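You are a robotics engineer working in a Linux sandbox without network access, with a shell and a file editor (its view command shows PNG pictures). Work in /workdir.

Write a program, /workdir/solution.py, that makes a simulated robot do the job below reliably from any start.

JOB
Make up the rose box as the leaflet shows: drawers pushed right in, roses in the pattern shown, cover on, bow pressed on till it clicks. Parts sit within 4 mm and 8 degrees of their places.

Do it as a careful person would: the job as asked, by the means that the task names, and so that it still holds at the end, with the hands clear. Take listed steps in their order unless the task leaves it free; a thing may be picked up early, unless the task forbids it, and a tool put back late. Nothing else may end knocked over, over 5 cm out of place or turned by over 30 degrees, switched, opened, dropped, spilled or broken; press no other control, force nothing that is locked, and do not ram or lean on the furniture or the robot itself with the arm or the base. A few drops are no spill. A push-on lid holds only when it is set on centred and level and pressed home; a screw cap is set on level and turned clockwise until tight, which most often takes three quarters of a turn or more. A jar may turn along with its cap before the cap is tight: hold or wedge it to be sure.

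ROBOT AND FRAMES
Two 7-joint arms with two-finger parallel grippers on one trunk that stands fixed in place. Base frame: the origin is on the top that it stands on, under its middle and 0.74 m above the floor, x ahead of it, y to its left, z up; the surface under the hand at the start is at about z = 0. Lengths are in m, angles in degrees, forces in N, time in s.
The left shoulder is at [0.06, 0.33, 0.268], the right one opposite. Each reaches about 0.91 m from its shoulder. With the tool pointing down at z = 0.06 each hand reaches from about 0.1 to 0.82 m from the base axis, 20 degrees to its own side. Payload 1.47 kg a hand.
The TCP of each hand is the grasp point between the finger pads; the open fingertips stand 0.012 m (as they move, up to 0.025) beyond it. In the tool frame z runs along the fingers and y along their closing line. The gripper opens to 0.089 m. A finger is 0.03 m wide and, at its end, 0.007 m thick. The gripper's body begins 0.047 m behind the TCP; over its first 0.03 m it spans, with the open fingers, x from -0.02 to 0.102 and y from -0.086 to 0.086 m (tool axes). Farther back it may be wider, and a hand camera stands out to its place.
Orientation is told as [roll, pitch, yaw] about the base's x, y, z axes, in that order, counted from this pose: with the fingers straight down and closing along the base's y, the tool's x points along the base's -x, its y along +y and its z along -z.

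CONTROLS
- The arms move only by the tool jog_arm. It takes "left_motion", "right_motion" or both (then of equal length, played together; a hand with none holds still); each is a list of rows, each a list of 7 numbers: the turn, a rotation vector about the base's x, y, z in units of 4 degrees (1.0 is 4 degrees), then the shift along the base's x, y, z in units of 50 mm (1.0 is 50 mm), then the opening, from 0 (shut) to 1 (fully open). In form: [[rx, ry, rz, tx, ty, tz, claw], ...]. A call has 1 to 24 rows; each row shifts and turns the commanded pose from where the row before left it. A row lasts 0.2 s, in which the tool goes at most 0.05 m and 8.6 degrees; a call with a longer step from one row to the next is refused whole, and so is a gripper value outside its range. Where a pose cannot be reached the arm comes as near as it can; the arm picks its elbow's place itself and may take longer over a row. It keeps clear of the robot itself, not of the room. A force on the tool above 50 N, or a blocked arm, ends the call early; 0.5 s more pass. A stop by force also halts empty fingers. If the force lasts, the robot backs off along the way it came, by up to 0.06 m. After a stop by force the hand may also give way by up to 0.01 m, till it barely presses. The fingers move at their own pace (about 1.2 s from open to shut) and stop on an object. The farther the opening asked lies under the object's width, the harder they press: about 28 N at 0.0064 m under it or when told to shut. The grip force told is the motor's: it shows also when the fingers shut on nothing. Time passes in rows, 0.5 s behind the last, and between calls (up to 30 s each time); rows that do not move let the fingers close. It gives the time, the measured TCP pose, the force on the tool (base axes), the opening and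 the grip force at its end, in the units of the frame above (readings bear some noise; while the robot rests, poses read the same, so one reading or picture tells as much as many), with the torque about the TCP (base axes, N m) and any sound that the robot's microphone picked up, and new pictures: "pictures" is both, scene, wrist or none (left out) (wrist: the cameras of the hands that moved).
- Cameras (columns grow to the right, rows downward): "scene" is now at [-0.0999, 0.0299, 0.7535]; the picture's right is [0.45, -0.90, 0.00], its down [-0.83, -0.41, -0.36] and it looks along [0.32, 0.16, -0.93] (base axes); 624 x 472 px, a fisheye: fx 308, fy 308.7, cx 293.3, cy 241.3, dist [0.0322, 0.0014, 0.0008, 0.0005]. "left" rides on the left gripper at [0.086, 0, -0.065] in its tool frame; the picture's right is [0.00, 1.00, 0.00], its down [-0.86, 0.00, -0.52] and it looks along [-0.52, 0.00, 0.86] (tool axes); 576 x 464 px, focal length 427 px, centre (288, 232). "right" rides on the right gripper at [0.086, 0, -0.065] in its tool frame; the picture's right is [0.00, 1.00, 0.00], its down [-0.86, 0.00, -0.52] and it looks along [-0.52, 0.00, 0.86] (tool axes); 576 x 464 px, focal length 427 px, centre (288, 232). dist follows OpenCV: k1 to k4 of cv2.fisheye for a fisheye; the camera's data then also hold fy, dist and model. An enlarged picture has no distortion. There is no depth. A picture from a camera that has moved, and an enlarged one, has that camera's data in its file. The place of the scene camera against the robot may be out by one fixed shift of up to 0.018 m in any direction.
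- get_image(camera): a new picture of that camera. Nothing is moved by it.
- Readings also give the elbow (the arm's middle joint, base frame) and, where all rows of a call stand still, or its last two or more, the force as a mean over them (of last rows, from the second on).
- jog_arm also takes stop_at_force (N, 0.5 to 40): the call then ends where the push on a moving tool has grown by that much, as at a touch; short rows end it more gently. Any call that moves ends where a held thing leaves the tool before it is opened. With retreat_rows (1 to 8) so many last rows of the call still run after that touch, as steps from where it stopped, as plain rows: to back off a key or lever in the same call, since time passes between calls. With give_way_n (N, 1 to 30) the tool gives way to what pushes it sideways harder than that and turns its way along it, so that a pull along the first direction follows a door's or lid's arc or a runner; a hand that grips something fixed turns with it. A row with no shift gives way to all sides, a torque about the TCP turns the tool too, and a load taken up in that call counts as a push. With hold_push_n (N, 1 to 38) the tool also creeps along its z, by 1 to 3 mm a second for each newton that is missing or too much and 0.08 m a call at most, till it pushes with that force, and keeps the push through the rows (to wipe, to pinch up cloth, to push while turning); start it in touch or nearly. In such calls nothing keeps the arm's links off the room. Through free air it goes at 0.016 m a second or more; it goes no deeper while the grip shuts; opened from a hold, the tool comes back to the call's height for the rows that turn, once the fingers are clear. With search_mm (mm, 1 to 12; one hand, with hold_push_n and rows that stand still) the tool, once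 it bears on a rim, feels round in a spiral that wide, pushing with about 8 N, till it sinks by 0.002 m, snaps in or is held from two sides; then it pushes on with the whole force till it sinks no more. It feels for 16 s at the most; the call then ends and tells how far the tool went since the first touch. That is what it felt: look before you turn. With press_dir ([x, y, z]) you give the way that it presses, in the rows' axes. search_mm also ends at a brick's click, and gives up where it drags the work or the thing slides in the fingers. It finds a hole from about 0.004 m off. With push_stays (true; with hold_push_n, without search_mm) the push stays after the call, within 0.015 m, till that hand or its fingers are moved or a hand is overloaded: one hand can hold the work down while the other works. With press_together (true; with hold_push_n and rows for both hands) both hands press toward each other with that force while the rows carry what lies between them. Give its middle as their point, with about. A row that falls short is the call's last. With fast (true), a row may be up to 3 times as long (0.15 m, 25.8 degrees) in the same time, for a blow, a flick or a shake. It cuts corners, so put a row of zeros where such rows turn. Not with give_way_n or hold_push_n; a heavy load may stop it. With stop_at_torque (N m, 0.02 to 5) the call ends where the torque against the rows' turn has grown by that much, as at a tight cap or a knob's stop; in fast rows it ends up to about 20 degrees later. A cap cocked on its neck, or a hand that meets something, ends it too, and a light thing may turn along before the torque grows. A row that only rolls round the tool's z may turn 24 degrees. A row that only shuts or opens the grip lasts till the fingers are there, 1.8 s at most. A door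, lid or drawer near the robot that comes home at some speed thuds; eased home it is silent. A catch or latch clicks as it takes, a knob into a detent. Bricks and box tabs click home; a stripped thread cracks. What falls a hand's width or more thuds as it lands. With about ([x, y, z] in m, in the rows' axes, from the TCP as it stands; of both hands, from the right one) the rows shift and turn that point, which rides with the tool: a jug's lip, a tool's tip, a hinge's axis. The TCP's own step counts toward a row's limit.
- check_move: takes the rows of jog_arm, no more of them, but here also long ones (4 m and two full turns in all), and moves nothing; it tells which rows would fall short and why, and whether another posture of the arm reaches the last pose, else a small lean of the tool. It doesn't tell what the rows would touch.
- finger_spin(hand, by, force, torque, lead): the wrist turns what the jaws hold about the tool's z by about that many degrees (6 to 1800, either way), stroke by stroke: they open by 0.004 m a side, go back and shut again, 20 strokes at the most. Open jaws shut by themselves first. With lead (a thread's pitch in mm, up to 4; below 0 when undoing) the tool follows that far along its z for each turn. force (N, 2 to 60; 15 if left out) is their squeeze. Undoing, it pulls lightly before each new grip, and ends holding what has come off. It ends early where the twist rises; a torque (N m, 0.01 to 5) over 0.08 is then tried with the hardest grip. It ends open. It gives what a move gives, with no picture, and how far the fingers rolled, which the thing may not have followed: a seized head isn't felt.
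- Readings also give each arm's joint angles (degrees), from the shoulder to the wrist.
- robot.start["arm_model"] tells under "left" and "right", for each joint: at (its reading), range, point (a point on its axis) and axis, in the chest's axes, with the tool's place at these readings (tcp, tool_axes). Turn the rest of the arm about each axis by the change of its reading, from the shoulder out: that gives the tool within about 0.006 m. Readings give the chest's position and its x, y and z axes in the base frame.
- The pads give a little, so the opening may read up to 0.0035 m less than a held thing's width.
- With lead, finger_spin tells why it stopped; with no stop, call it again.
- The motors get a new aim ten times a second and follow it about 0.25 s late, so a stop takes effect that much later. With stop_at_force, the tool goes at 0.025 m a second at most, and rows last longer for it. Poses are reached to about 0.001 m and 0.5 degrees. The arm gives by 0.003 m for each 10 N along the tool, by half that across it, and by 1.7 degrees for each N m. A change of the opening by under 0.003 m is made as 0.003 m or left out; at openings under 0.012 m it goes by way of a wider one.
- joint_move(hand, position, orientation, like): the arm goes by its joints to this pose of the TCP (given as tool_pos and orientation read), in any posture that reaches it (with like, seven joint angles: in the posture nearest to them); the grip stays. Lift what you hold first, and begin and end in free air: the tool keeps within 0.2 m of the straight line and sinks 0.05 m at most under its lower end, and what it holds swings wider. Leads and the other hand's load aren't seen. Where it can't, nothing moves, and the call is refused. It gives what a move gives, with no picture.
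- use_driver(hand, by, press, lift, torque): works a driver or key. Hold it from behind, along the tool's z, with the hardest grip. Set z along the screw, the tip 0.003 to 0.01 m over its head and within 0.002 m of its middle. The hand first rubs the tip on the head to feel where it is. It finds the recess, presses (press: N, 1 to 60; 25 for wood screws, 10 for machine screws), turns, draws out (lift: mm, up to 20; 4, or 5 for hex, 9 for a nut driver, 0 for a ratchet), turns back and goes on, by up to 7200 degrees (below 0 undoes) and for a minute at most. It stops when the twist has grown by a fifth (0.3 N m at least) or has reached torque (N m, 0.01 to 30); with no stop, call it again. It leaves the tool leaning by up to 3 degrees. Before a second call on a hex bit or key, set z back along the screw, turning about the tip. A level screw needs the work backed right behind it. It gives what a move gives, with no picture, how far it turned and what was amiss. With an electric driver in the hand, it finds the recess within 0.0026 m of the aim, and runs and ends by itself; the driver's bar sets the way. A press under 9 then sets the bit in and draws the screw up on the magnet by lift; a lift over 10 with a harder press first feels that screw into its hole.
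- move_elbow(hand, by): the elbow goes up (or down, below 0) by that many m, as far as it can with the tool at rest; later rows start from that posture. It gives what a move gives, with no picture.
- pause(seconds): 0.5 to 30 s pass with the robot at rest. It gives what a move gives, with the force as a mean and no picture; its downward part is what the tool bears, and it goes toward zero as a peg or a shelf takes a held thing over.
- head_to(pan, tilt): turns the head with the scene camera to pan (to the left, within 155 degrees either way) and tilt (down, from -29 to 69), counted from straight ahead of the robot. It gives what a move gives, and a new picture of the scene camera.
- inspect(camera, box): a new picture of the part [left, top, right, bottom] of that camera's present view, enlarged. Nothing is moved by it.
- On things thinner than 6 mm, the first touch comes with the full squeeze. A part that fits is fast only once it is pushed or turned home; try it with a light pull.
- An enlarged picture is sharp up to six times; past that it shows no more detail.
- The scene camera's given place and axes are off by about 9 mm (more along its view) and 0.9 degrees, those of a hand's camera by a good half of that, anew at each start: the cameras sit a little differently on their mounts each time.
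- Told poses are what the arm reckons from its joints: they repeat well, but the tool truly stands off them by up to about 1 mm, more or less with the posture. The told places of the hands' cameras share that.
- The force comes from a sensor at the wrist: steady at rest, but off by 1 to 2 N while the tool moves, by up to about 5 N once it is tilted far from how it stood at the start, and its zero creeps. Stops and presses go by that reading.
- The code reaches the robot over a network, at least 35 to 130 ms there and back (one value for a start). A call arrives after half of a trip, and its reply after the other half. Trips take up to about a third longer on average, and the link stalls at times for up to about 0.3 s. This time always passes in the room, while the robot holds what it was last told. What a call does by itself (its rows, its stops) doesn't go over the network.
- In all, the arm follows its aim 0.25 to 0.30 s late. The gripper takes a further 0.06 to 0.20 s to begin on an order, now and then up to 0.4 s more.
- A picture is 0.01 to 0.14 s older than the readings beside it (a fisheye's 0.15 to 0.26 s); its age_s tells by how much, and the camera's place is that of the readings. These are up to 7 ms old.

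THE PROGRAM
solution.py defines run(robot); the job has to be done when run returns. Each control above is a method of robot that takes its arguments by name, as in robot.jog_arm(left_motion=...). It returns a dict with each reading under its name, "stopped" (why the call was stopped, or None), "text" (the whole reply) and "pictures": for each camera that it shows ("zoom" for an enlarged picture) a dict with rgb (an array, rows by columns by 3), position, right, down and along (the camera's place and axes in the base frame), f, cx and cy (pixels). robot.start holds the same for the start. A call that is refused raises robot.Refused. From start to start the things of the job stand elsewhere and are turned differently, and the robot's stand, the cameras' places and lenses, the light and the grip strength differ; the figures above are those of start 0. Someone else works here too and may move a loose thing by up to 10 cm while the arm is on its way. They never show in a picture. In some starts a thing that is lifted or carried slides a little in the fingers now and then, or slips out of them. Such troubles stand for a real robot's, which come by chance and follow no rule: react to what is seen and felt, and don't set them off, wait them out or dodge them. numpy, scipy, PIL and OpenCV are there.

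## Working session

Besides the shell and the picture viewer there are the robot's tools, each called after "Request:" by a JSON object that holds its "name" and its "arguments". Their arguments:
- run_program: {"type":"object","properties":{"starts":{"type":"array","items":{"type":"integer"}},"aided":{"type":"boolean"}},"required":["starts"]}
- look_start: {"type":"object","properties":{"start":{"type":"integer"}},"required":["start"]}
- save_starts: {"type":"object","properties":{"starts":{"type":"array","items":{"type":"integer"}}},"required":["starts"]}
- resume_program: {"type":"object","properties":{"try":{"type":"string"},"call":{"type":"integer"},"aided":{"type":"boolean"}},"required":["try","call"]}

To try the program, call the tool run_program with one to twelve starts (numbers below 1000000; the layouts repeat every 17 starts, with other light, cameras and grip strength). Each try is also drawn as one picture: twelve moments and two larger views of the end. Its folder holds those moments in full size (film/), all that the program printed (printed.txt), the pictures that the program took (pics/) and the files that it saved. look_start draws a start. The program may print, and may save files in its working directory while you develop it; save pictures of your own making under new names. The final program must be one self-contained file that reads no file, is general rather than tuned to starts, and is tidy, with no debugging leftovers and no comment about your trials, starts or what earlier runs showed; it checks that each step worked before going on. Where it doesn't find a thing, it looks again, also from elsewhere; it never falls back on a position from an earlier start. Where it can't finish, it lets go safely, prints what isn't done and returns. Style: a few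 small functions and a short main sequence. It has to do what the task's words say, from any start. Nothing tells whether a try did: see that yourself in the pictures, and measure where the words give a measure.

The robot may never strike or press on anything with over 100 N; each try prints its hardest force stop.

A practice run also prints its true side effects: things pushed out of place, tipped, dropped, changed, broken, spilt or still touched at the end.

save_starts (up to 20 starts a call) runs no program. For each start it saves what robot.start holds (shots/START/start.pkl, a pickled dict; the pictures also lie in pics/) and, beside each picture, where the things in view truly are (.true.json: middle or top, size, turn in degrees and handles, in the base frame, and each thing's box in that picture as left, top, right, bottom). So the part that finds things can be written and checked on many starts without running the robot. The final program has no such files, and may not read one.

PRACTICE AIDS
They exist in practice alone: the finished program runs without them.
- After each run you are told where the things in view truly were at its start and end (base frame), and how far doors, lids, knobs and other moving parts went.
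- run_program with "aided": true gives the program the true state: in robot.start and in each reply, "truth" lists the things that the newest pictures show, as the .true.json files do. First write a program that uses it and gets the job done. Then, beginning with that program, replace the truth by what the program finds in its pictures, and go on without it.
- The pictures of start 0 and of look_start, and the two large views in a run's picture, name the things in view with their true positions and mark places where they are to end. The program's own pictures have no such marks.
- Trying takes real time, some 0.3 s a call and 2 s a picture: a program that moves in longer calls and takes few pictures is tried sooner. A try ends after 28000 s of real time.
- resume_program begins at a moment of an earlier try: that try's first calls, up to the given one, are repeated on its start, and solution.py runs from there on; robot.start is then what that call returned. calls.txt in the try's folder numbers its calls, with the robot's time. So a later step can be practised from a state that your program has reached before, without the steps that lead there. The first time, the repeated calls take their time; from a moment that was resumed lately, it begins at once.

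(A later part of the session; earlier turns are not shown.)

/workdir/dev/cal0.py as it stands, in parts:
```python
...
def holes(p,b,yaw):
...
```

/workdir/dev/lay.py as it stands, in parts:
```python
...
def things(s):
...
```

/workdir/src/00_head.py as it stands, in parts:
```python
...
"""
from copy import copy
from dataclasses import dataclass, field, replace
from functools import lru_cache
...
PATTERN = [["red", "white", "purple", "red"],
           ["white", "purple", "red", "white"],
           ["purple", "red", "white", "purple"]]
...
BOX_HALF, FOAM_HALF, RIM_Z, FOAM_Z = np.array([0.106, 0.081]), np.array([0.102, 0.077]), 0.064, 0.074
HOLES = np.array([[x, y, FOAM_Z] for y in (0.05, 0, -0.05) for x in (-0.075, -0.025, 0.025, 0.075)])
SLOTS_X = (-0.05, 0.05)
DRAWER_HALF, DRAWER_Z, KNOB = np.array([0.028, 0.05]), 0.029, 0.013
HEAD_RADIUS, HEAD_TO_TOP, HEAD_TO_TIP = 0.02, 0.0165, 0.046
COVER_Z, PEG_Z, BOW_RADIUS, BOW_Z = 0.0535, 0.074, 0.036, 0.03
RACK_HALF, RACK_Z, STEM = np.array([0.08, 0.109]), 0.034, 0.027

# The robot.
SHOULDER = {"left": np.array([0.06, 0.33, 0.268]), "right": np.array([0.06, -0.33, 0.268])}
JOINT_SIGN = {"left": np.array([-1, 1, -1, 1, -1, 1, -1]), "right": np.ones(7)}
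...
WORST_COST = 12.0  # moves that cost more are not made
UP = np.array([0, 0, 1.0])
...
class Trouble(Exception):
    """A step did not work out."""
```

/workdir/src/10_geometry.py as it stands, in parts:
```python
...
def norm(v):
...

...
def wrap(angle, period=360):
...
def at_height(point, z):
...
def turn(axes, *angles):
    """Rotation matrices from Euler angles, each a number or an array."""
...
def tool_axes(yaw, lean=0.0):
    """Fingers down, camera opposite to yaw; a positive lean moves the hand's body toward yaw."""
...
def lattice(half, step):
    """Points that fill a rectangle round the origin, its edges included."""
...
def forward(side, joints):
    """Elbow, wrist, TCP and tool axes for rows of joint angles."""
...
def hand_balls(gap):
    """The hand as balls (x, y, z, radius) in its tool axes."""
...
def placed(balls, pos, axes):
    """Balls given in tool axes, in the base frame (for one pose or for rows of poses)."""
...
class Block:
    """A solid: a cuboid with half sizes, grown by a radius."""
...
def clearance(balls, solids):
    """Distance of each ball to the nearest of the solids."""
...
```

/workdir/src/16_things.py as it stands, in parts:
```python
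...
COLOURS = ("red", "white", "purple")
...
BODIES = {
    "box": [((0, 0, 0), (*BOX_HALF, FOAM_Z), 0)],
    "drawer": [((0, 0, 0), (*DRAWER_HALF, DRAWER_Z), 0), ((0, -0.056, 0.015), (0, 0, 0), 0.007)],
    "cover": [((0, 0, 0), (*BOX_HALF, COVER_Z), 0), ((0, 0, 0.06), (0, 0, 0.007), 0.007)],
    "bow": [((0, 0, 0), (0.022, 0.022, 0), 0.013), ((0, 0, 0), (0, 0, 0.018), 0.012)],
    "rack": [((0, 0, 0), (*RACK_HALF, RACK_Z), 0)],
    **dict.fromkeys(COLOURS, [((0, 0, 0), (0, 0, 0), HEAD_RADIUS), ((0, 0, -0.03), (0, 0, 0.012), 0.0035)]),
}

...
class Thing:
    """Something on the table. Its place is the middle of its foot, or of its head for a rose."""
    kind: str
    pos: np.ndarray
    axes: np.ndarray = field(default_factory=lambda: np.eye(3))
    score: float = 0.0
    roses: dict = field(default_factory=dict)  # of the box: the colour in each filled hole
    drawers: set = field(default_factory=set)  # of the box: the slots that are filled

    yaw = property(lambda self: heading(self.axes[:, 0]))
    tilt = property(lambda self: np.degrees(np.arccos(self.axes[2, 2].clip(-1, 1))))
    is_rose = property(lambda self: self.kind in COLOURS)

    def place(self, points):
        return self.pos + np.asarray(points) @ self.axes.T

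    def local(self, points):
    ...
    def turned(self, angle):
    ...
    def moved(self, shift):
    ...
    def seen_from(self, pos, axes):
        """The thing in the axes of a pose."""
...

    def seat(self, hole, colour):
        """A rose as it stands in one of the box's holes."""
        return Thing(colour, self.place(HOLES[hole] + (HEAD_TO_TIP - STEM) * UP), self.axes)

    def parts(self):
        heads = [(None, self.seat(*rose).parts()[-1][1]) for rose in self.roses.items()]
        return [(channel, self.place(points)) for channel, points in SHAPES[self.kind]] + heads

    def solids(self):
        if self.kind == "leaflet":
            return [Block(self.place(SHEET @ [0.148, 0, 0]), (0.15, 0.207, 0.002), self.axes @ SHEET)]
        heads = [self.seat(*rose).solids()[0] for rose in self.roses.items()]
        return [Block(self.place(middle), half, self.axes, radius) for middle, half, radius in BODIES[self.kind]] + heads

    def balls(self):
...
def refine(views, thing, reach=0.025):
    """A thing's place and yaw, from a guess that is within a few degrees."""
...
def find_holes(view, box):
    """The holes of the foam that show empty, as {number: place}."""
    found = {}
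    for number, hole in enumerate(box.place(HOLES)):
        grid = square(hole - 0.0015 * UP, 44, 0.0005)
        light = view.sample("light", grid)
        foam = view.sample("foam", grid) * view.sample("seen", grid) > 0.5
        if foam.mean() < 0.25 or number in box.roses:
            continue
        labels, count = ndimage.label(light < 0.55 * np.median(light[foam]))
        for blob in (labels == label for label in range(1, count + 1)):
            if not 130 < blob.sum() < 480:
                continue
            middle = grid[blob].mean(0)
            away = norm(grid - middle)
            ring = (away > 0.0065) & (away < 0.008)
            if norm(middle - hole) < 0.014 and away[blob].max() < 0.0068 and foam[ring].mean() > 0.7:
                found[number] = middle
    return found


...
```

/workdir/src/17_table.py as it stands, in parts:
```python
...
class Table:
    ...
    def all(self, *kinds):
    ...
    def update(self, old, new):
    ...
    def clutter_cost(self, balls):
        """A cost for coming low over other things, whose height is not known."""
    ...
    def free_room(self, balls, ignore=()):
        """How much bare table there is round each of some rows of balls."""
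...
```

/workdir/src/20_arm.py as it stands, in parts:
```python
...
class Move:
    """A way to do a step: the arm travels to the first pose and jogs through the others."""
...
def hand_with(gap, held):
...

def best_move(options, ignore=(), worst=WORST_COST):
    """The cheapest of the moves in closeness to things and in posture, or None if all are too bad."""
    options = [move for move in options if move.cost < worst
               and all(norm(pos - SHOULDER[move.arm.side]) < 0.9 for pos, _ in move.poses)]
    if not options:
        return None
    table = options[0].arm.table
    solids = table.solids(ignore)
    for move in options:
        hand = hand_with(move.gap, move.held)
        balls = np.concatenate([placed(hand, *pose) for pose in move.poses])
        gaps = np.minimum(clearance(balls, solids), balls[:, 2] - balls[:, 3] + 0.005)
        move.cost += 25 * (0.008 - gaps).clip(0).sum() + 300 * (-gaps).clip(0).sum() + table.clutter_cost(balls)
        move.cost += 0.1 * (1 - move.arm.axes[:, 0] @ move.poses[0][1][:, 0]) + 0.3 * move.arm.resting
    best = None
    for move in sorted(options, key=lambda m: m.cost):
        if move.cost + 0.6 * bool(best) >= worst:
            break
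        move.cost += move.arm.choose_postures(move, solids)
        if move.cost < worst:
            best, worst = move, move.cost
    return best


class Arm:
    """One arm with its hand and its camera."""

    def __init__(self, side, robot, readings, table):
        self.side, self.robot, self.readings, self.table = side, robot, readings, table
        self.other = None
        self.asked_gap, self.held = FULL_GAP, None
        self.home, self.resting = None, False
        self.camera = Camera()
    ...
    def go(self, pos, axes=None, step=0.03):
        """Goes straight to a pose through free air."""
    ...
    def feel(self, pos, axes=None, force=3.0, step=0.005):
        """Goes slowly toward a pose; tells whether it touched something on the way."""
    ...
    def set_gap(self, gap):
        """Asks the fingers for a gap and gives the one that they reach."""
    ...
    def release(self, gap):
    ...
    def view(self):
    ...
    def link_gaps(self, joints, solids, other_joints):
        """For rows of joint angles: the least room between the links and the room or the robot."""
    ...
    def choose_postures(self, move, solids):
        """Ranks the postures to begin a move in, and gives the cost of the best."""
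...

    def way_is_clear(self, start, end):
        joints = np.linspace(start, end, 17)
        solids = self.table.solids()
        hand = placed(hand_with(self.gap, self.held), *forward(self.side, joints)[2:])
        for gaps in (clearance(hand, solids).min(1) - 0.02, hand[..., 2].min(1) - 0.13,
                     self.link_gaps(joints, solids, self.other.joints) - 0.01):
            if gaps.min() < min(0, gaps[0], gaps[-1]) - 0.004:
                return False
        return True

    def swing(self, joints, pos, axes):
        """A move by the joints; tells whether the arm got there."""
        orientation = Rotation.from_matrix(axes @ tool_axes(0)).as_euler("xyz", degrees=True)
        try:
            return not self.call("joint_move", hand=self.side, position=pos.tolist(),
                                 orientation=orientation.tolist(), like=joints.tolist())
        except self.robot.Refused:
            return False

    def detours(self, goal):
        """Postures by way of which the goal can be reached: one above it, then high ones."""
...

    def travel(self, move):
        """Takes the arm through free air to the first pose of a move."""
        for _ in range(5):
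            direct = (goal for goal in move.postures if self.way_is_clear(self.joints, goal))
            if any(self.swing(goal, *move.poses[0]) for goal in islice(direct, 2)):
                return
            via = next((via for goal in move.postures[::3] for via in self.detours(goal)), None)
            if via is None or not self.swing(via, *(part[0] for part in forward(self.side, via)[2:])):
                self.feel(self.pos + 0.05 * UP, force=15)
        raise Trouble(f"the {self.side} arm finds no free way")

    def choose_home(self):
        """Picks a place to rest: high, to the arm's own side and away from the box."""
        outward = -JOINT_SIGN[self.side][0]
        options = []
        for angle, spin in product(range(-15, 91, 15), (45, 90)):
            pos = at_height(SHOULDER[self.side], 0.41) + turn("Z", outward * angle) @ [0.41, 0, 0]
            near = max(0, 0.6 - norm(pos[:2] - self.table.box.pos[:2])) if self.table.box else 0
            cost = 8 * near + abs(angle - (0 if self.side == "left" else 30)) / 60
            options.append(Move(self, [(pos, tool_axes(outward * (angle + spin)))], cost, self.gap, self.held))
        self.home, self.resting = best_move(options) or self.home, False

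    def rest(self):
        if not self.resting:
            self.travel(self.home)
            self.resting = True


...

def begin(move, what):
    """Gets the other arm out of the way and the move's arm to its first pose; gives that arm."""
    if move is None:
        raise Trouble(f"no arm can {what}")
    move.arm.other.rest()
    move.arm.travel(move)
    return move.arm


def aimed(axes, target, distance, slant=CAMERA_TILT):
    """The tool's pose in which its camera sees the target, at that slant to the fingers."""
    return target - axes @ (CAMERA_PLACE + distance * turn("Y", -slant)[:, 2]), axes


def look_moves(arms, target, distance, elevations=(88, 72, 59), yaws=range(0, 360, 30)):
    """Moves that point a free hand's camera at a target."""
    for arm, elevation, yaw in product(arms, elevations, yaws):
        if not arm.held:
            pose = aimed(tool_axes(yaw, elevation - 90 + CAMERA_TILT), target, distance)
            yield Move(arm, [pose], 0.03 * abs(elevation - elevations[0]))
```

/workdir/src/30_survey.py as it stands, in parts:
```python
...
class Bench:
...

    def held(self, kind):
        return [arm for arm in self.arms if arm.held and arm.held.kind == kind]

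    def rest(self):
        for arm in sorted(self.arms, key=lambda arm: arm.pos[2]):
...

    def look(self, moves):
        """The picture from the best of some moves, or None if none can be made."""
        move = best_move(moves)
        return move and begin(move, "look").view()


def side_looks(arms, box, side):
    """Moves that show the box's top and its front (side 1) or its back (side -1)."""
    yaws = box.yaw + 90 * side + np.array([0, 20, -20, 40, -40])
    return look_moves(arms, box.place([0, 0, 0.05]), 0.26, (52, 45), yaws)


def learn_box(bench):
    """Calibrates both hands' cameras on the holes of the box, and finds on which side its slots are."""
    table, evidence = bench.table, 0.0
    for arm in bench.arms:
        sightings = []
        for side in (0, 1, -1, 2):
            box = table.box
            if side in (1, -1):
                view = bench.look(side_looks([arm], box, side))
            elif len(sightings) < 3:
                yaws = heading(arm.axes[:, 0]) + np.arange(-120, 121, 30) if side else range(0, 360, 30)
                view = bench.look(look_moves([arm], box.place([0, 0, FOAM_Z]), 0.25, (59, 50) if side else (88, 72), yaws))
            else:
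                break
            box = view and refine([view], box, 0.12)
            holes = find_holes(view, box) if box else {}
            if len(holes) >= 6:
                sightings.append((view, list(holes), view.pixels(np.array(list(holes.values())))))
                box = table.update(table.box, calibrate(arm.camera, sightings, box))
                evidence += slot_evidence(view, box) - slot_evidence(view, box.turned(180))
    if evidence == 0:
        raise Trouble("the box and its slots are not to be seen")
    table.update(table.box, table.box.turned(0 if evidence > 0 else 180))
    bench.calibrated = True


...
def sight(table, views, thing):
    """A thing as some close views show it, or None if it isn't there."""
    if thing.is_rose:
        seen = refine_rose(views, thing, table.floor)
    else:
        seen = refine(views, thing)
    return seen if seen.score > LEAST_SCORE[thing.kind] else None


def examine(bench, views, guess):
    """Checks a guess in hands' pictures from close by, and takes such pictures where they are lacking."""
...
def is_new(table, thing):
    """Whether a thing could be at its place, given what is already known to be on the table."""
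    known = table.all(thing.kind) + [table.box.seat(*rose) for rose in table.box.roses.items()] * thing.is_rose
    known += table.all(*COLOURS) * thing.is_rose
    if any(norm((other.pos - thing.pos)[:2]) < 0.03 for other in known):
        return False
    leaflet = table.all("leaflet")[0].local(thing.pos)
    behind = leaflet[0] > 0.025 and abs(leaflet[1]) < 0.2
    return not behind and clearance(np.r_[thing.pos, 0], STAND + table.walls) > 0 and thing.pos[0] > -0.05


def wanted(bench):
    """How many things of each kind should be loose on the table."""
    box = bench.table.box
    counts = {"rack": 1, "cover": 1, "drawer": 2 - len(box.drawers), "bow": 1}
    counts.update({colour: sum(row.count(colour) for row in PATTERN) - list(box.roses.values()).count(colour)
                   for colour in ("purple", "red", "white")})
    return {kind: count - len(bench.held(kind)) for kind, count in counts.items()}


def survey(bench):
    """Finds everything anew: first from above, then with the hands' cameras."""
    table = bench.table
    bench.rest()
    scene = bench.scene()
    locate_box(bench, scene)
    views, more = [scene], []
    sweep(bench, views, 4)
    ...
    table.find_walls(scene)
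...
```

View /workdir/tmp/a.png

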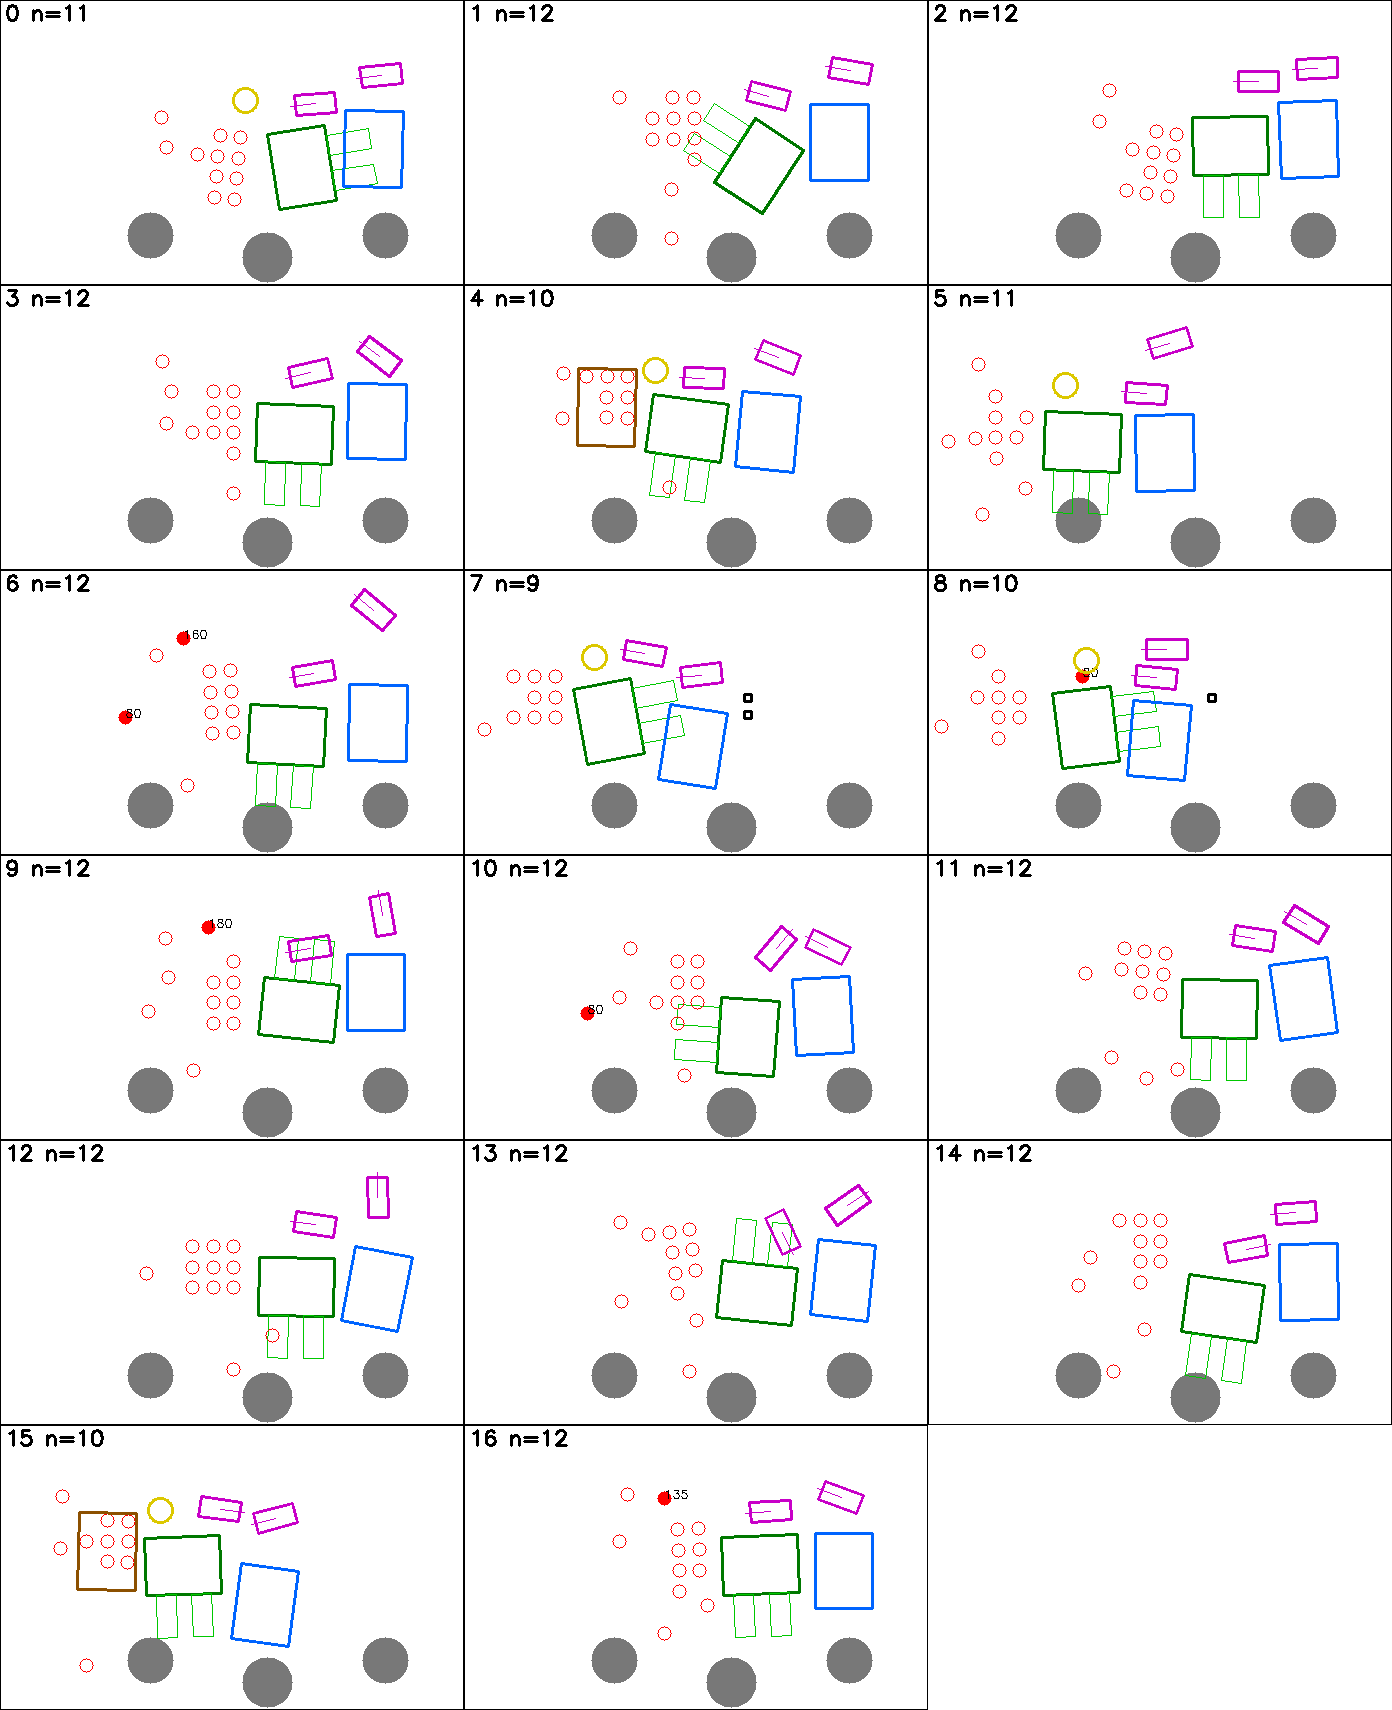

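```bash
cd /workdir && cp -r src tmp/src_ctx3 && python3 - <<'EOF'
import re
def sub(f,a,b,n=1):
    s=open(f).read(); assert a in s,(f,a); open(f,'w').write(s.replace(a,b) if n==0 else s.replace(a,b,n))
H='src/00_head.py'
sub(H,'from copy import copy\n','from collections import Counter\nfrom copy import copy\n')
sub(H,'''
# The robot.''','''
# The sixteen seats in the box: what goes there, and where in the box's axes. The roses' are numbered as the holes.
SEATS = [(colour, hole + [0, 0, HEAD_TO_TIP - STEM]) for colour, hole in zip(sum(PATTERN, []), HOLES)]
SEATS += [("drawer", (x, DRAWER_HALF[1] - BOX_HALF[1], 0.003)) for x in SLOTS_X]
SEATS += [("cover", (0, 0, RIM_Z)), ("bow", (0, 0, RIM_Z + COVER_Z))]
STAGES = {"drawers": (12, 13), "back row": range(4), "middle row": range(4, 8), "front row": range(8, 12),
          "cover": (14,), "bow": (15,)}

# The robot.''')
T='src/16_things.py'
sub(T,'''    roses: dict = field(default_factory=dict)  # of the box: the colour in each filled hole
    drawers: set = field(default_factory=set)  # of the box: the slots that are filled
''','''    filled: set = field(default_factory=set)  # of the box: the seats whose parts are in place
''')
sub(T,'''    def seat(self, hole, colour):
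        """A rose as it stands in one of the box's holes."""
        return Thing(colour, self.place(HOLES[hole] + (HEAD_TO_TIP - STEM) * UP), self.axes)

    def parts(self):
        heads = [(None, self.seat(*rose).parts()[-1][1]) for rose in self.roses.items()]
''','''    def seat(self, number):
        """The part that belongs in one of the box's seats, as it sits there."""
        return Thing(SEATS[number][0], self.place(SEATS[number][1]), self.axes)

    def contents(self):
        return [self.seat(number) for number in self.filled]

    def open_seats(self, seats):
        return [number for number in seats if number not in self.filled]

    def parts(self):
        heads = [(None, part.parts()[-1][1]) for part in self.contents() if part.is_rose]
''')
sub(T,'''        heads = [self.seat(*rose).solids()[0] for rose in self.roses.items()]
        return [Block(self.place(middle), half, self.axes, radius) for middle, half, radius in BODIES[self.kind]] + heads
''','''        own = [Block(self.place(middle), half, self.axes, radius) for middle, half, radius in BODIES[self.kind]]
        return own + [solid for part in self.contents() for solid in part.solids()[:1 if part.is_rose else 2]]
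''')
sub(T,'number in box.roses','number in box.filled')
sub(T,'''    "rack": [((0, 0, 0), (*RACK_HALF, RACK_Z), 0)],
''','''    "rack": [((0, 0, 0), (*RACK_HALF, RACK_Z), 0)],
    "lane": [((0, 0, 0), (0.04, 0.064, DRAWER_Z), 0)],
''')
sub(T,'''    "cover": [((0, 0, 0), (*BOX_HALF, COVER_Z), 0), ((0, 0, 0.06), (0, 0, 0.007), 0.007)],''',
'''    "cover": [((0, 0, 0), (*BOX_HALF, COVER_Z), 0), ((0, 0, 0.06), (0, 0, 0.007), 0.007)],''')

A='src/20_arm.py'
s=open(A).read()
a=s.index('def best_move('); b=s.index('class Arm:')
s=s[:a]+'''def closeness(move, solids):
    """A cost for bringing the hand, and what it holds on the way to the last pose, near to things."""
    hands = [hand_with(move.gap, move.held)] * max(len(move.poses) - 1, 1) + [hand_balls(move.gap)]
    balls = np.concatenate([placed(hand, *pose) for hand, pose in zip(hands, move.poses)])
    gaps = np.minimum(clearance(balls, solids), balls[:, 2] - balls[:, 3] + 0.003)
    return 25 * (0.008 - gaps).clip(0).sum() + 300 * (-gaps).clip(0).sum() + move.arm.table.clutter_cost(balls)


def ranked(moves, ignore=()):
    """Those of the moves that can be made, the cheapest first in closeness to things and in posture."""
    moves = [move for move in moves if all(norm(pos - SHOULDER[move.arm.side]) < 0.88 for pos, _ in move.poses)]
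    solids = moves[0].arm.table.solids(ignore) if moves else []
    for move in moves:
        move.cost += closeness(move, solids) + 0.1 * (1 - move.arm.axes[:, 0] @ move.poses[0][1][:, 0])
    waiting, ready = sorted((move for move in moves if move.cost < WORST_COST), key=lambda move: move.cost), []
    while waiting or ready:
        if waiting and not (ready and ready[0].cost < waiting[0].cost + 0.6):
            move = waiting.pop(0)
            move.cost += move.arm.choose_postures(move, solids)
            ready = sorted(ready + [move] * int(move.cost < WORST_COST), key=lambda move: move.cost)
        else:
            yield ready.pop(0)


def best_move(moves, ignore=()):
    return next(ranked(moves, ignore), None)


'''+s[b:]
a=s.index('    def way_is_clear('); b=s.index('    def swing(')
s=s[:a]+'''    def way_is_clear(self, start, end):
        """Whether a move by the joints stays near the straight line and away from everything."""
        joints = np.linspace(start, end, 17)
        pos, axes = forward(self.side, joints)[2:]
        if norm(pos[:, None] - np.linspace(pos[0], pos[-1], 17)).min(1).max() > 0.18:
            return False
        solids, hand = self.table.solids(), placed(hand_with(self.gap, self.held), pos, axes)
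        return all(gaps.min() > min(0, gaps[0], gaps[-1]) - 0.004 for gaps in (
            clearance(hand, solids).min(1) - 0.02, hand[..., 2].min(1) - 0.13, pos[:, 2] - min(pos[[0, -1], 2]) + 0.04,
            self.link_gaps(joints, solids, self.other.joints) - 0.01))

'''+s[b:]
a=s.index('    def travel('); b=s.index('    def choose_home(')
s=s[:a]+'''    def travel(self, move):
        """Takes the arm through free air to the first pose of a move; tells whether it got there."""
        for _ in range(3):
            direct = (goal for goal in move.postures if self.way_is_clear(self.joints, goal))
            if any(self.swing(goal, *move.poses[0]) for goal in islice(direct, 2)):
                return True
            vias = (via for goal in move.postures[::3] for via in self.detours(goal) if abs(via - self.joints).max() > 5)
            if not any(self.swing(via, *(part[0] for part in forward(self.side, via)[2:])) for via in islice(vias, 3)):
                self.rise(min(self.pos[2] + 0.06, 0.3))
        return False

    def rise(self, height):
        if self.pos[2] < height - 0.002:
            self.feel(at_height(self.pos, height), force=15)

'''+s[b:]
s=s.replace('''        if not self.resting:
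            self.travel(self.home)
            self.resting = True
''','''        if not self.resting and not self.travel(self.home):
            raise Trouble(f"the {self.side} arm finds no way to its rest")
        self.resting = True
''')
a=s.index('def begin('); b=s.index('def aimed(')
s=s[:a]+'''def begin(moves, ignore=()):
    """Takes an arm to the first pose of the best move that it finds a way to; gives that move, or None."""
    for move in islice(ranked(moves, ignore), 4):
        move.arm.other.rest()
        if move.arm.travel(move):
            return move
    return None


'''+s[b:]
s=s.replace("yield Move(arm, [pose], 0.03 * abs(elevation - elevations[0]))","yield Move(arm, [pose], 0.03 * abs(elevation - elevations[0]) + 0.3 * arm.resting)")
s+='''

def look(moves):
    """The picture from the best of some moves, or None if none can be made."""
    move = begin(moves)
    return move and move.arm.view()
'''
open(A,'w').write(s)

S='src/30_survey.py'
s=open(S).read()
a=s.index('\n    def look(self'); b=s.index('\n\ndef side_looks')
s=s[:a]+s[b:]
s=s.replace('bench.look(','look(')
s=s.replace('''    yaws = box.yaw + 90 * side + np.array([0, 20, -20, 40, -40])
    return look_moves(arms, box.place([0, 0, 0.05]), 0.26, (52, 45), yaws)''','''    yaws = box.yaw + 90 * side + np.array([0, 15, -15, 30, -30])
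    return look_moves(arms, box.place([0, -0.03 * side, 0.05]), 0.27, (52, 45), yaws)''')
s=s.replace('''                evidence += slot''','''            if box and box.score > 0.25:
                evidence += slot''')
s=s.replace('''    known = table.all(thing.kind) + [table.box.seat(*rose) for rose in table.box.roses.items()] * thing.is_rose
    known += table.all(*COLOURS) * thing.is_rose
''','''    kinds = COLOURS if thing.is_rose else [thing.kind]
    known = [other for other in table.things + table.box.contents() if other.kind in kinds]
''')
a=s.index('    box = bench.table.box\n    counts ='); b=s.index('\n\ndef survey')
s=s[:a]+'''    counts = Counter(["rack"] + [SEATS[number][0] for number in bench.table.box.open_seats(range(len(SEATS)))])
    counts.subtract(arm.held.kind for arm in bench.arms if arm.held)
    return {kind: counts[kind] for kind in ("rack", "cover", "drawer", "bow", "purple", "red", "white")}
'''+s[b:]
s=s.replace('''    def held(self, kind):
        return [arm for arm in self.arms if arm.held and arm.held.kind == kind]

''','''    free_arms = property(lambda self: [arm for arm in self.arms if not arm.held])

''')
s=s.replace('''        seen = refine(views, thing)
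''','''        seen = refine(views, thing)
    if thing.kind == "cover":
        peg = refine(views, Thing("peg", seen.pos), 0.006)
        seen.pos = peg.pos if peg.score > 0.3 else seen.pos
''')
open(S,'w').write(s)
EOF
cat > src/40_handling.py <<'EOF'


# ---------------------------------------------------------------- taking and putting down

@dataclass
class Grip:
    """How things of a kind are held."""
    point: tuple  # between the fingers' ends, in the thing's axes
    depth: float  # of that point beyond the TCP
    wide: float  # the gap that clears the thing
    tight: float  # the gap that is asked for to hold it
    width: tuple  # least and most of the gap that holds it
    lift: float  # the height that frees it from where it stands
    spins: range  # turns about its own z that leave it the same


GRIPS = {
    "drawer": Grip((0, -0.033, 0.017), 0.016, 0.071, 0.044, (0.05, 0.06), 0.05, range(1)),
    "cover": Grip((0, 0, 0.064), 0.018, 0.04, 0.004, (0.008, 0.018), 0.07, range(0, 360, 180)),
    "bow": Grip((0, 0, 0.019), 0.018, 0.045, 0.008, (0.013, 0.032), 0.04, range(0, 360, 30)),
    **dict.fromkeys(COLOURS, Grip((0, 0, 0), 0.02, 0.047, 0.0266, (0.0288, 0.039), 0.055, range(0, 360, 15))),
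}


def lean(axes):
    return np.degrees(np.arccos(np.clip(-axes[2, 2], -1, 1)))


def grip_pose(thing, axes):
    grip = GRIPS[thing.kind]
    return thing.place(grip.point) - grip.depth * axes[:, 2], axes


def holds(thing):
    """The ways in which a thing can lie in the hand, each with a cost; the cheapest first."""
    if thing.is_rose:
        nods = (0, -15, 15, -30, 30) if thing.tilt < 10 else range(-150, 151, 10)
        angles = [(0.02 * abs(nod) + 0.6 * (nod > 0), 0, nod) for nod in nods]
    else:
        yaws = {"drawer": (90, -90), "cover": range(0, 180, 30), "bow": [0]}[thing.kind]
        nods = (0, 12, -12, 24, -24) if thing.kind == "drawer" else (0, 14, -14)
        angles = [(0.06 * abs(nod), yaw, nod) for nod, yaw in product(nods, yaws)]
    model = Thing(thing.kind, np.zeros(3))
    return [(cost, model.seen_from(*grip_pose(model, tool_axes(yaw, nod)))) for cost, yaw, nod in sorted(angles)]


def tool_pose(held, goal):
    """Where the tool is when what it holds is at a goal."""
    axes = goal.axes @ held.axes.T
    return goal.pos - axes @ held.pos, axes


def tool_poses(held, goal):
    """The same for each spin that leaves the thing as it is, as far as the fingers point down and lie level."""
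    poses = (tool_pose(held, replace(goal, axes=goal.axes @ turn("Z", spin))) for spin in GRIPS[goal.kind].spins)
    return [(pos, axes) for pos, axes in poses if lean(axes) < 68 and abs(axes[2, 1]) < 0.2]


def take_moves(arm, held, thing):
    grip = GRIPS[thing.kind]
    target, distance = {"cover": (thing.pos + 0.05 * UP, 0.3), "drawer": (thing.pos + 0.02 * UP, 0.22)}.get(
        thing.kind, (thing.place(grip.point), 0.2))
    return [Move(arm, [aimed(axes, target, distance), (pos + 0.035 * UP, axes), (pos, axes)],
                 0.03 * max(lean(axes) - 45, 0), grip.wide) for pos, axes in tool_poses(held, thing)]


def put_moves(arm, held, goal):
    grip = GRIPS[goal.kind]
    return [Move(arm, [(pos + (grip.lift + 0.04) * UP, axes), (pos + 0.012 * UP, axes), (pos, axes)], 0, grip.wide, held)
            for pos, axes in tool_poses(held, goal)]


@dataclass
class Plan:
    """An arm takes a thing so that it lies in the hand in a way that suits a goal."""
    cost: float
    arm: Arm
    thing: Thing
    held: Thing
    goal: object


def plans(arms, thing, goals, moves_to, ignore=()):
    """Plans to take a thing to one of the goals, where moves_to(arm, held, goal) are the moves that put it there."""
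    ignore = [thing, *ignore]
    for (cost, held), arm in product(holds(thing), sorted(arms, key=lambda arm: norm(thing.pos - SHOULDER[arm.side]))):
        taking = best_move(take_moves(arm, held, thing), ignore) if any(moves_to(arm, held, goal) for goal in goals) else None
        for goal in goals if taking else ():
            putting = best_move(moves_to(arm, held, goal), ignore)
            if putting:
                yield Plan(cost + taking.cost + putting.cost, arm, thing, held, goal)


def good_plan(options, enough=4.0):
    """The first of the plans that is cheap enough, a bar that drops with each one; else the cheapest, or None."""
    best = None
    for count, option in enumerate(options):
        best = option if best is None or option.cost < best.cost else best
        if best.cost < enough + 0.3 * count:
            break
    return best


def take(plan):
    """Looks at a thing once more, takes it and lifts it; tells if it did, as the thing may lie otherwise by now."""
    arm, thing, grip, table = plan.arm, plan.thing, GRIPS[plan.thing.kind], plan.arm.table
    move = begin(take_moves(arm, plan.held, thing), [thing])
    seen = move and sight(table, [arm.view()], thing)
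    if not seen or seen.kind != thing.kind or norm((seen.pos - thing.pos)[:2]) > 0.015:
        raise Trouble(f"a {NAMES[thing.kind]} is not where it was")
    table.update(thing, seen)
    if seen.axes[:, 2] @ thing.axes[:, 2] < 0.9:
        return False
    swivel = wrap(seen.yaw - thing.yaw, 180) * (thing.kind == "drawer" or 10 < thing.tilt < 150)
    pos, axes = grip_pose(seen, turn("Z", swivel) @ move.poses[-1][1])
    arm.set_gap(grip.wide)
    arm.go(pos + 0.035 * UP, axes)
    if arm.feel(pos, axes, force=4) and arm.pos[2] > pos[2] + 0.004:
        raise Trouble(f"the fingers met something above a {NAMES[thing.kind]}")
    if not grip.width[0] < arm.set_gap(grip.tight) < grip.width[1]:
        arm.set_gap(grip.wide)
        raise Trouble(f"the fingers missed a {NAMES[thing.kind]}")
    table.things.remove(seen)
    arm.held = seen.seen_from(arm.pos, arm.axes)
    arm.held.pos[1] -= arm.held.place(grip.point)[1]
    arm.go(arm.pos + grip.lift * UP, step=0.012)
    arm.go(arm.pos + 0.04 * UP)
    return True


def put_down(arm, goal):
    """Sets what the hand holds on the table."""
    move = begin(put_moves(arm, arm.held, goal))
    if not move:
        raise Trouble(f"there is no way to put the {NAMES[goal.kind]} down")
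    pos, axes = move.poses[-1]
    if arm.feel(pos - 0.004 * UP, axes) and arm.pos[2] > pos[2] + 0.012:
        raise Trouble(f"the place for the {NAMES[goal.kind]} is not free")
    arm.release(GRIPS[goal.kind].wide)
    arm.table.things.append(goal)
    arm.go(arm.pos + 0.09 * UP, step=0.015)


def spots(table, thing, near):
    """Poses for a thing on bare table, well apart from each other; roomy ones near a point first."""
    if thing.is_rose:
        models = [Thing(thing.kind, 0.019 * UP, turn("ZY", way, 80)) for way in range(0, 360, 45)]
    else:
        yaws = {"drawer": range(0, 360, 45), "cover": (0, 45, 90, 135, thing.yaw), "bow": [0]}[thing.kind]
        models = [Thing(thing.kind, np.zeros(3)).turned(yaw) for yaw in yaws]
    places = lattice((0.25, 0.6), 0.02) + [0.36, 0.05, 0]
    options = []
    for model in models:
        room = table.free_room(placed(model.balls(), places, np.eye(3)), [thing])
        costs = 4 * norm(places - near) + 50 * (0.04 - room).clip(0)
        options += [(cost, model.moved(place)) for cost, place in zip(costs[room > 0.008], places[room > 0.008])]
    given = []
    for _, spot in sorted(options, key=lambda option: option[0]):
        if all(norm(spot.pos - other.pos) > 0.07 or abs(spot.axes - other.axes).max() > 0.9 for other in given):
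            given.append(spot)
            yield spot


def set_aside(bench, thing, arms):
    """Moves a thing to a bare spot from which it can be taken to its seat; tells if there was one."""
    def onward(spot):
        return next(plans(bench.arms, spot, seats, seat_moves, bench.table.things[2:] * (spot.kind == "drawer") + [thing]), None)

    seats = [number for number in bench.table.box.open_seats(range(len(SEATS))) if SEATS[number][0] == thing.kind][:1]
    for spot in islice(spots(bench.table, thing, at_height(thing.pos + bench.table.box.pos, 0) / 2), 24):
        plan = good_plan(plans(arms, thing, [spot], put_moves))
        if plan and (bench.table.reserved or onward(spot)):
            if take(plan):
                put_down(plan.arm, spot)
            return True
    return False


def unload(arm):
    """Puts what the hand holds on a bare spot."""
    thing = arm.load
    for spot in islice(spots(arm.table, thing, at_height(arm.table.box.pos, 0)), 40):
        if best_move(put_moves(arm, arm.held, spot)):
            return put_down(arm, spot)
    raise Trouble(f"there is no room to put the {NAMES[thing.kind]} down")
EOF
python3 - <<'EOF'
f='/workdir/src/16_things.py'
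s=open(f).read()
s=s.replace('''SHEET = ''','''NAMES = {"drawer": "drawer", "cover": "cover", "bow": "bow", **{colour: colour + " rose" for colour in COLOURS}}
SHEET = ''',1)
open(f,'w').write(s)
EOF
cat dev/e6.py | cut -c1-220 | head -45
```

```text
def run(robot):
    x = X(robot)
    b = np.array([0.311,-0.0967,0]); yaw=-88.83
    B=lambda u,v,z: b+Rz(yaw)@[u,v,z]
    jm(x,'left',[0.33,0.33,0.4],toolR(20))
    h='right'
    for yw,el,d in ((0,90,0.28),(-90,90,0.28),(-170,80,0.28),(-30,60,0.25)):
        jlook(x,h,b+[0,0,0.074],d,yw,el); x.pic(h,'cal')
    jm(x,h,B(0.05,-0.14,0.15),toolR(0,-10))
    x.go(h,B(0.05,-0.14,0.045),toolR(0,-20),step=0.01,stop_at_force=5)
    x.pic(h,'slot'); x.pic(h,'slotz',[168,130,408,370])
    x.go(h,B(0.05,-0.14,0.15),toolR(0),v=False)
    d,dy,u=[0.493,-0.175,0],-180,0.05
    g=np.array(d)+Rz(dy)@[0,-0.0435+0.017,0]
    x.go(h,g+[0,0,0.15],toolR(dy+90),v=False)
    x.go(h,g+[0,0,0.08],grip=0.8,settle=1,v=False)
    x.go(h,g+[0,0,0.033],step=0.01,stop_at_force=4)
    x.go(h,grip=0.5,settle=2)
    x.go(h,g+[0,0,0.14],settle=3)
    x.go(h,B(u,-0.081-0.09,0.14),toolR(yaw+90),v=False)
    x.go(h,B(u,-0.081-0.09,0.06),v=False)
    x.go(h,B(u,-0.081-0.09,0.02),step=0.003,stop_at_force=3)
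    z=x.pos(h)[2]+0.004
    x.go(h,B(u,-0.081-0.088,z),settle=2)
    for k in range(8):
        x.go(h,B(u,-0.081-0.086+0.0015*k,z),settle=3)
        if np.linalg.norm(x.st[h+'_ft_force'])>12: return x.save()
    tr(x,'box',b,h)
    x.go(h,B(u,-0.081-0.024,z),step=0.004,stop_at_force=8); tr(x,'box',b,h); tr(x,'drawer',B(u,-0.05,0),h)
    if np.linalg.norm(x.pos(h)-B(u,-0.105,z))>0.003: return x.save()
    x.go(h,grip=0.75,settle=1,v=False)
    x.go(h,B(u,-0.081-0.085,z+0.003),step=0.01,stop_at_force=4)
    x.go(h,grip=0,settle=2,v=False); x.pic(h,'push')
    x.go(h,B(u,-0.081-0.040,0.034),step=0.004,stop_at_force=6); tr(x,'box',b,h); tr(x,'drawer',B(u,-0.05,0),h)
    for k in range(9):
        x.go(h,B(u,-0.081-0.038+0.002*k,0.034),step=0.002,settle=3)
        if np.linalg.norm(x.st[h+'_ft_force'])>12: break
        if k in (2,4): tr(x,'box',b,h); t=tr(x,'drawer',B(u,-0.05,0),h)
    tr(x,'box',b,h); t=tr(x,'drawer',B(u,-0.05,0),h)
    x.go(h,B(u,-0.081-0.06,0.034),v=False)
    x.go(h,B(u,-0.081-0.06,0.1),grip=1,v=False); x.pic(h,'done')
    x.save()
```

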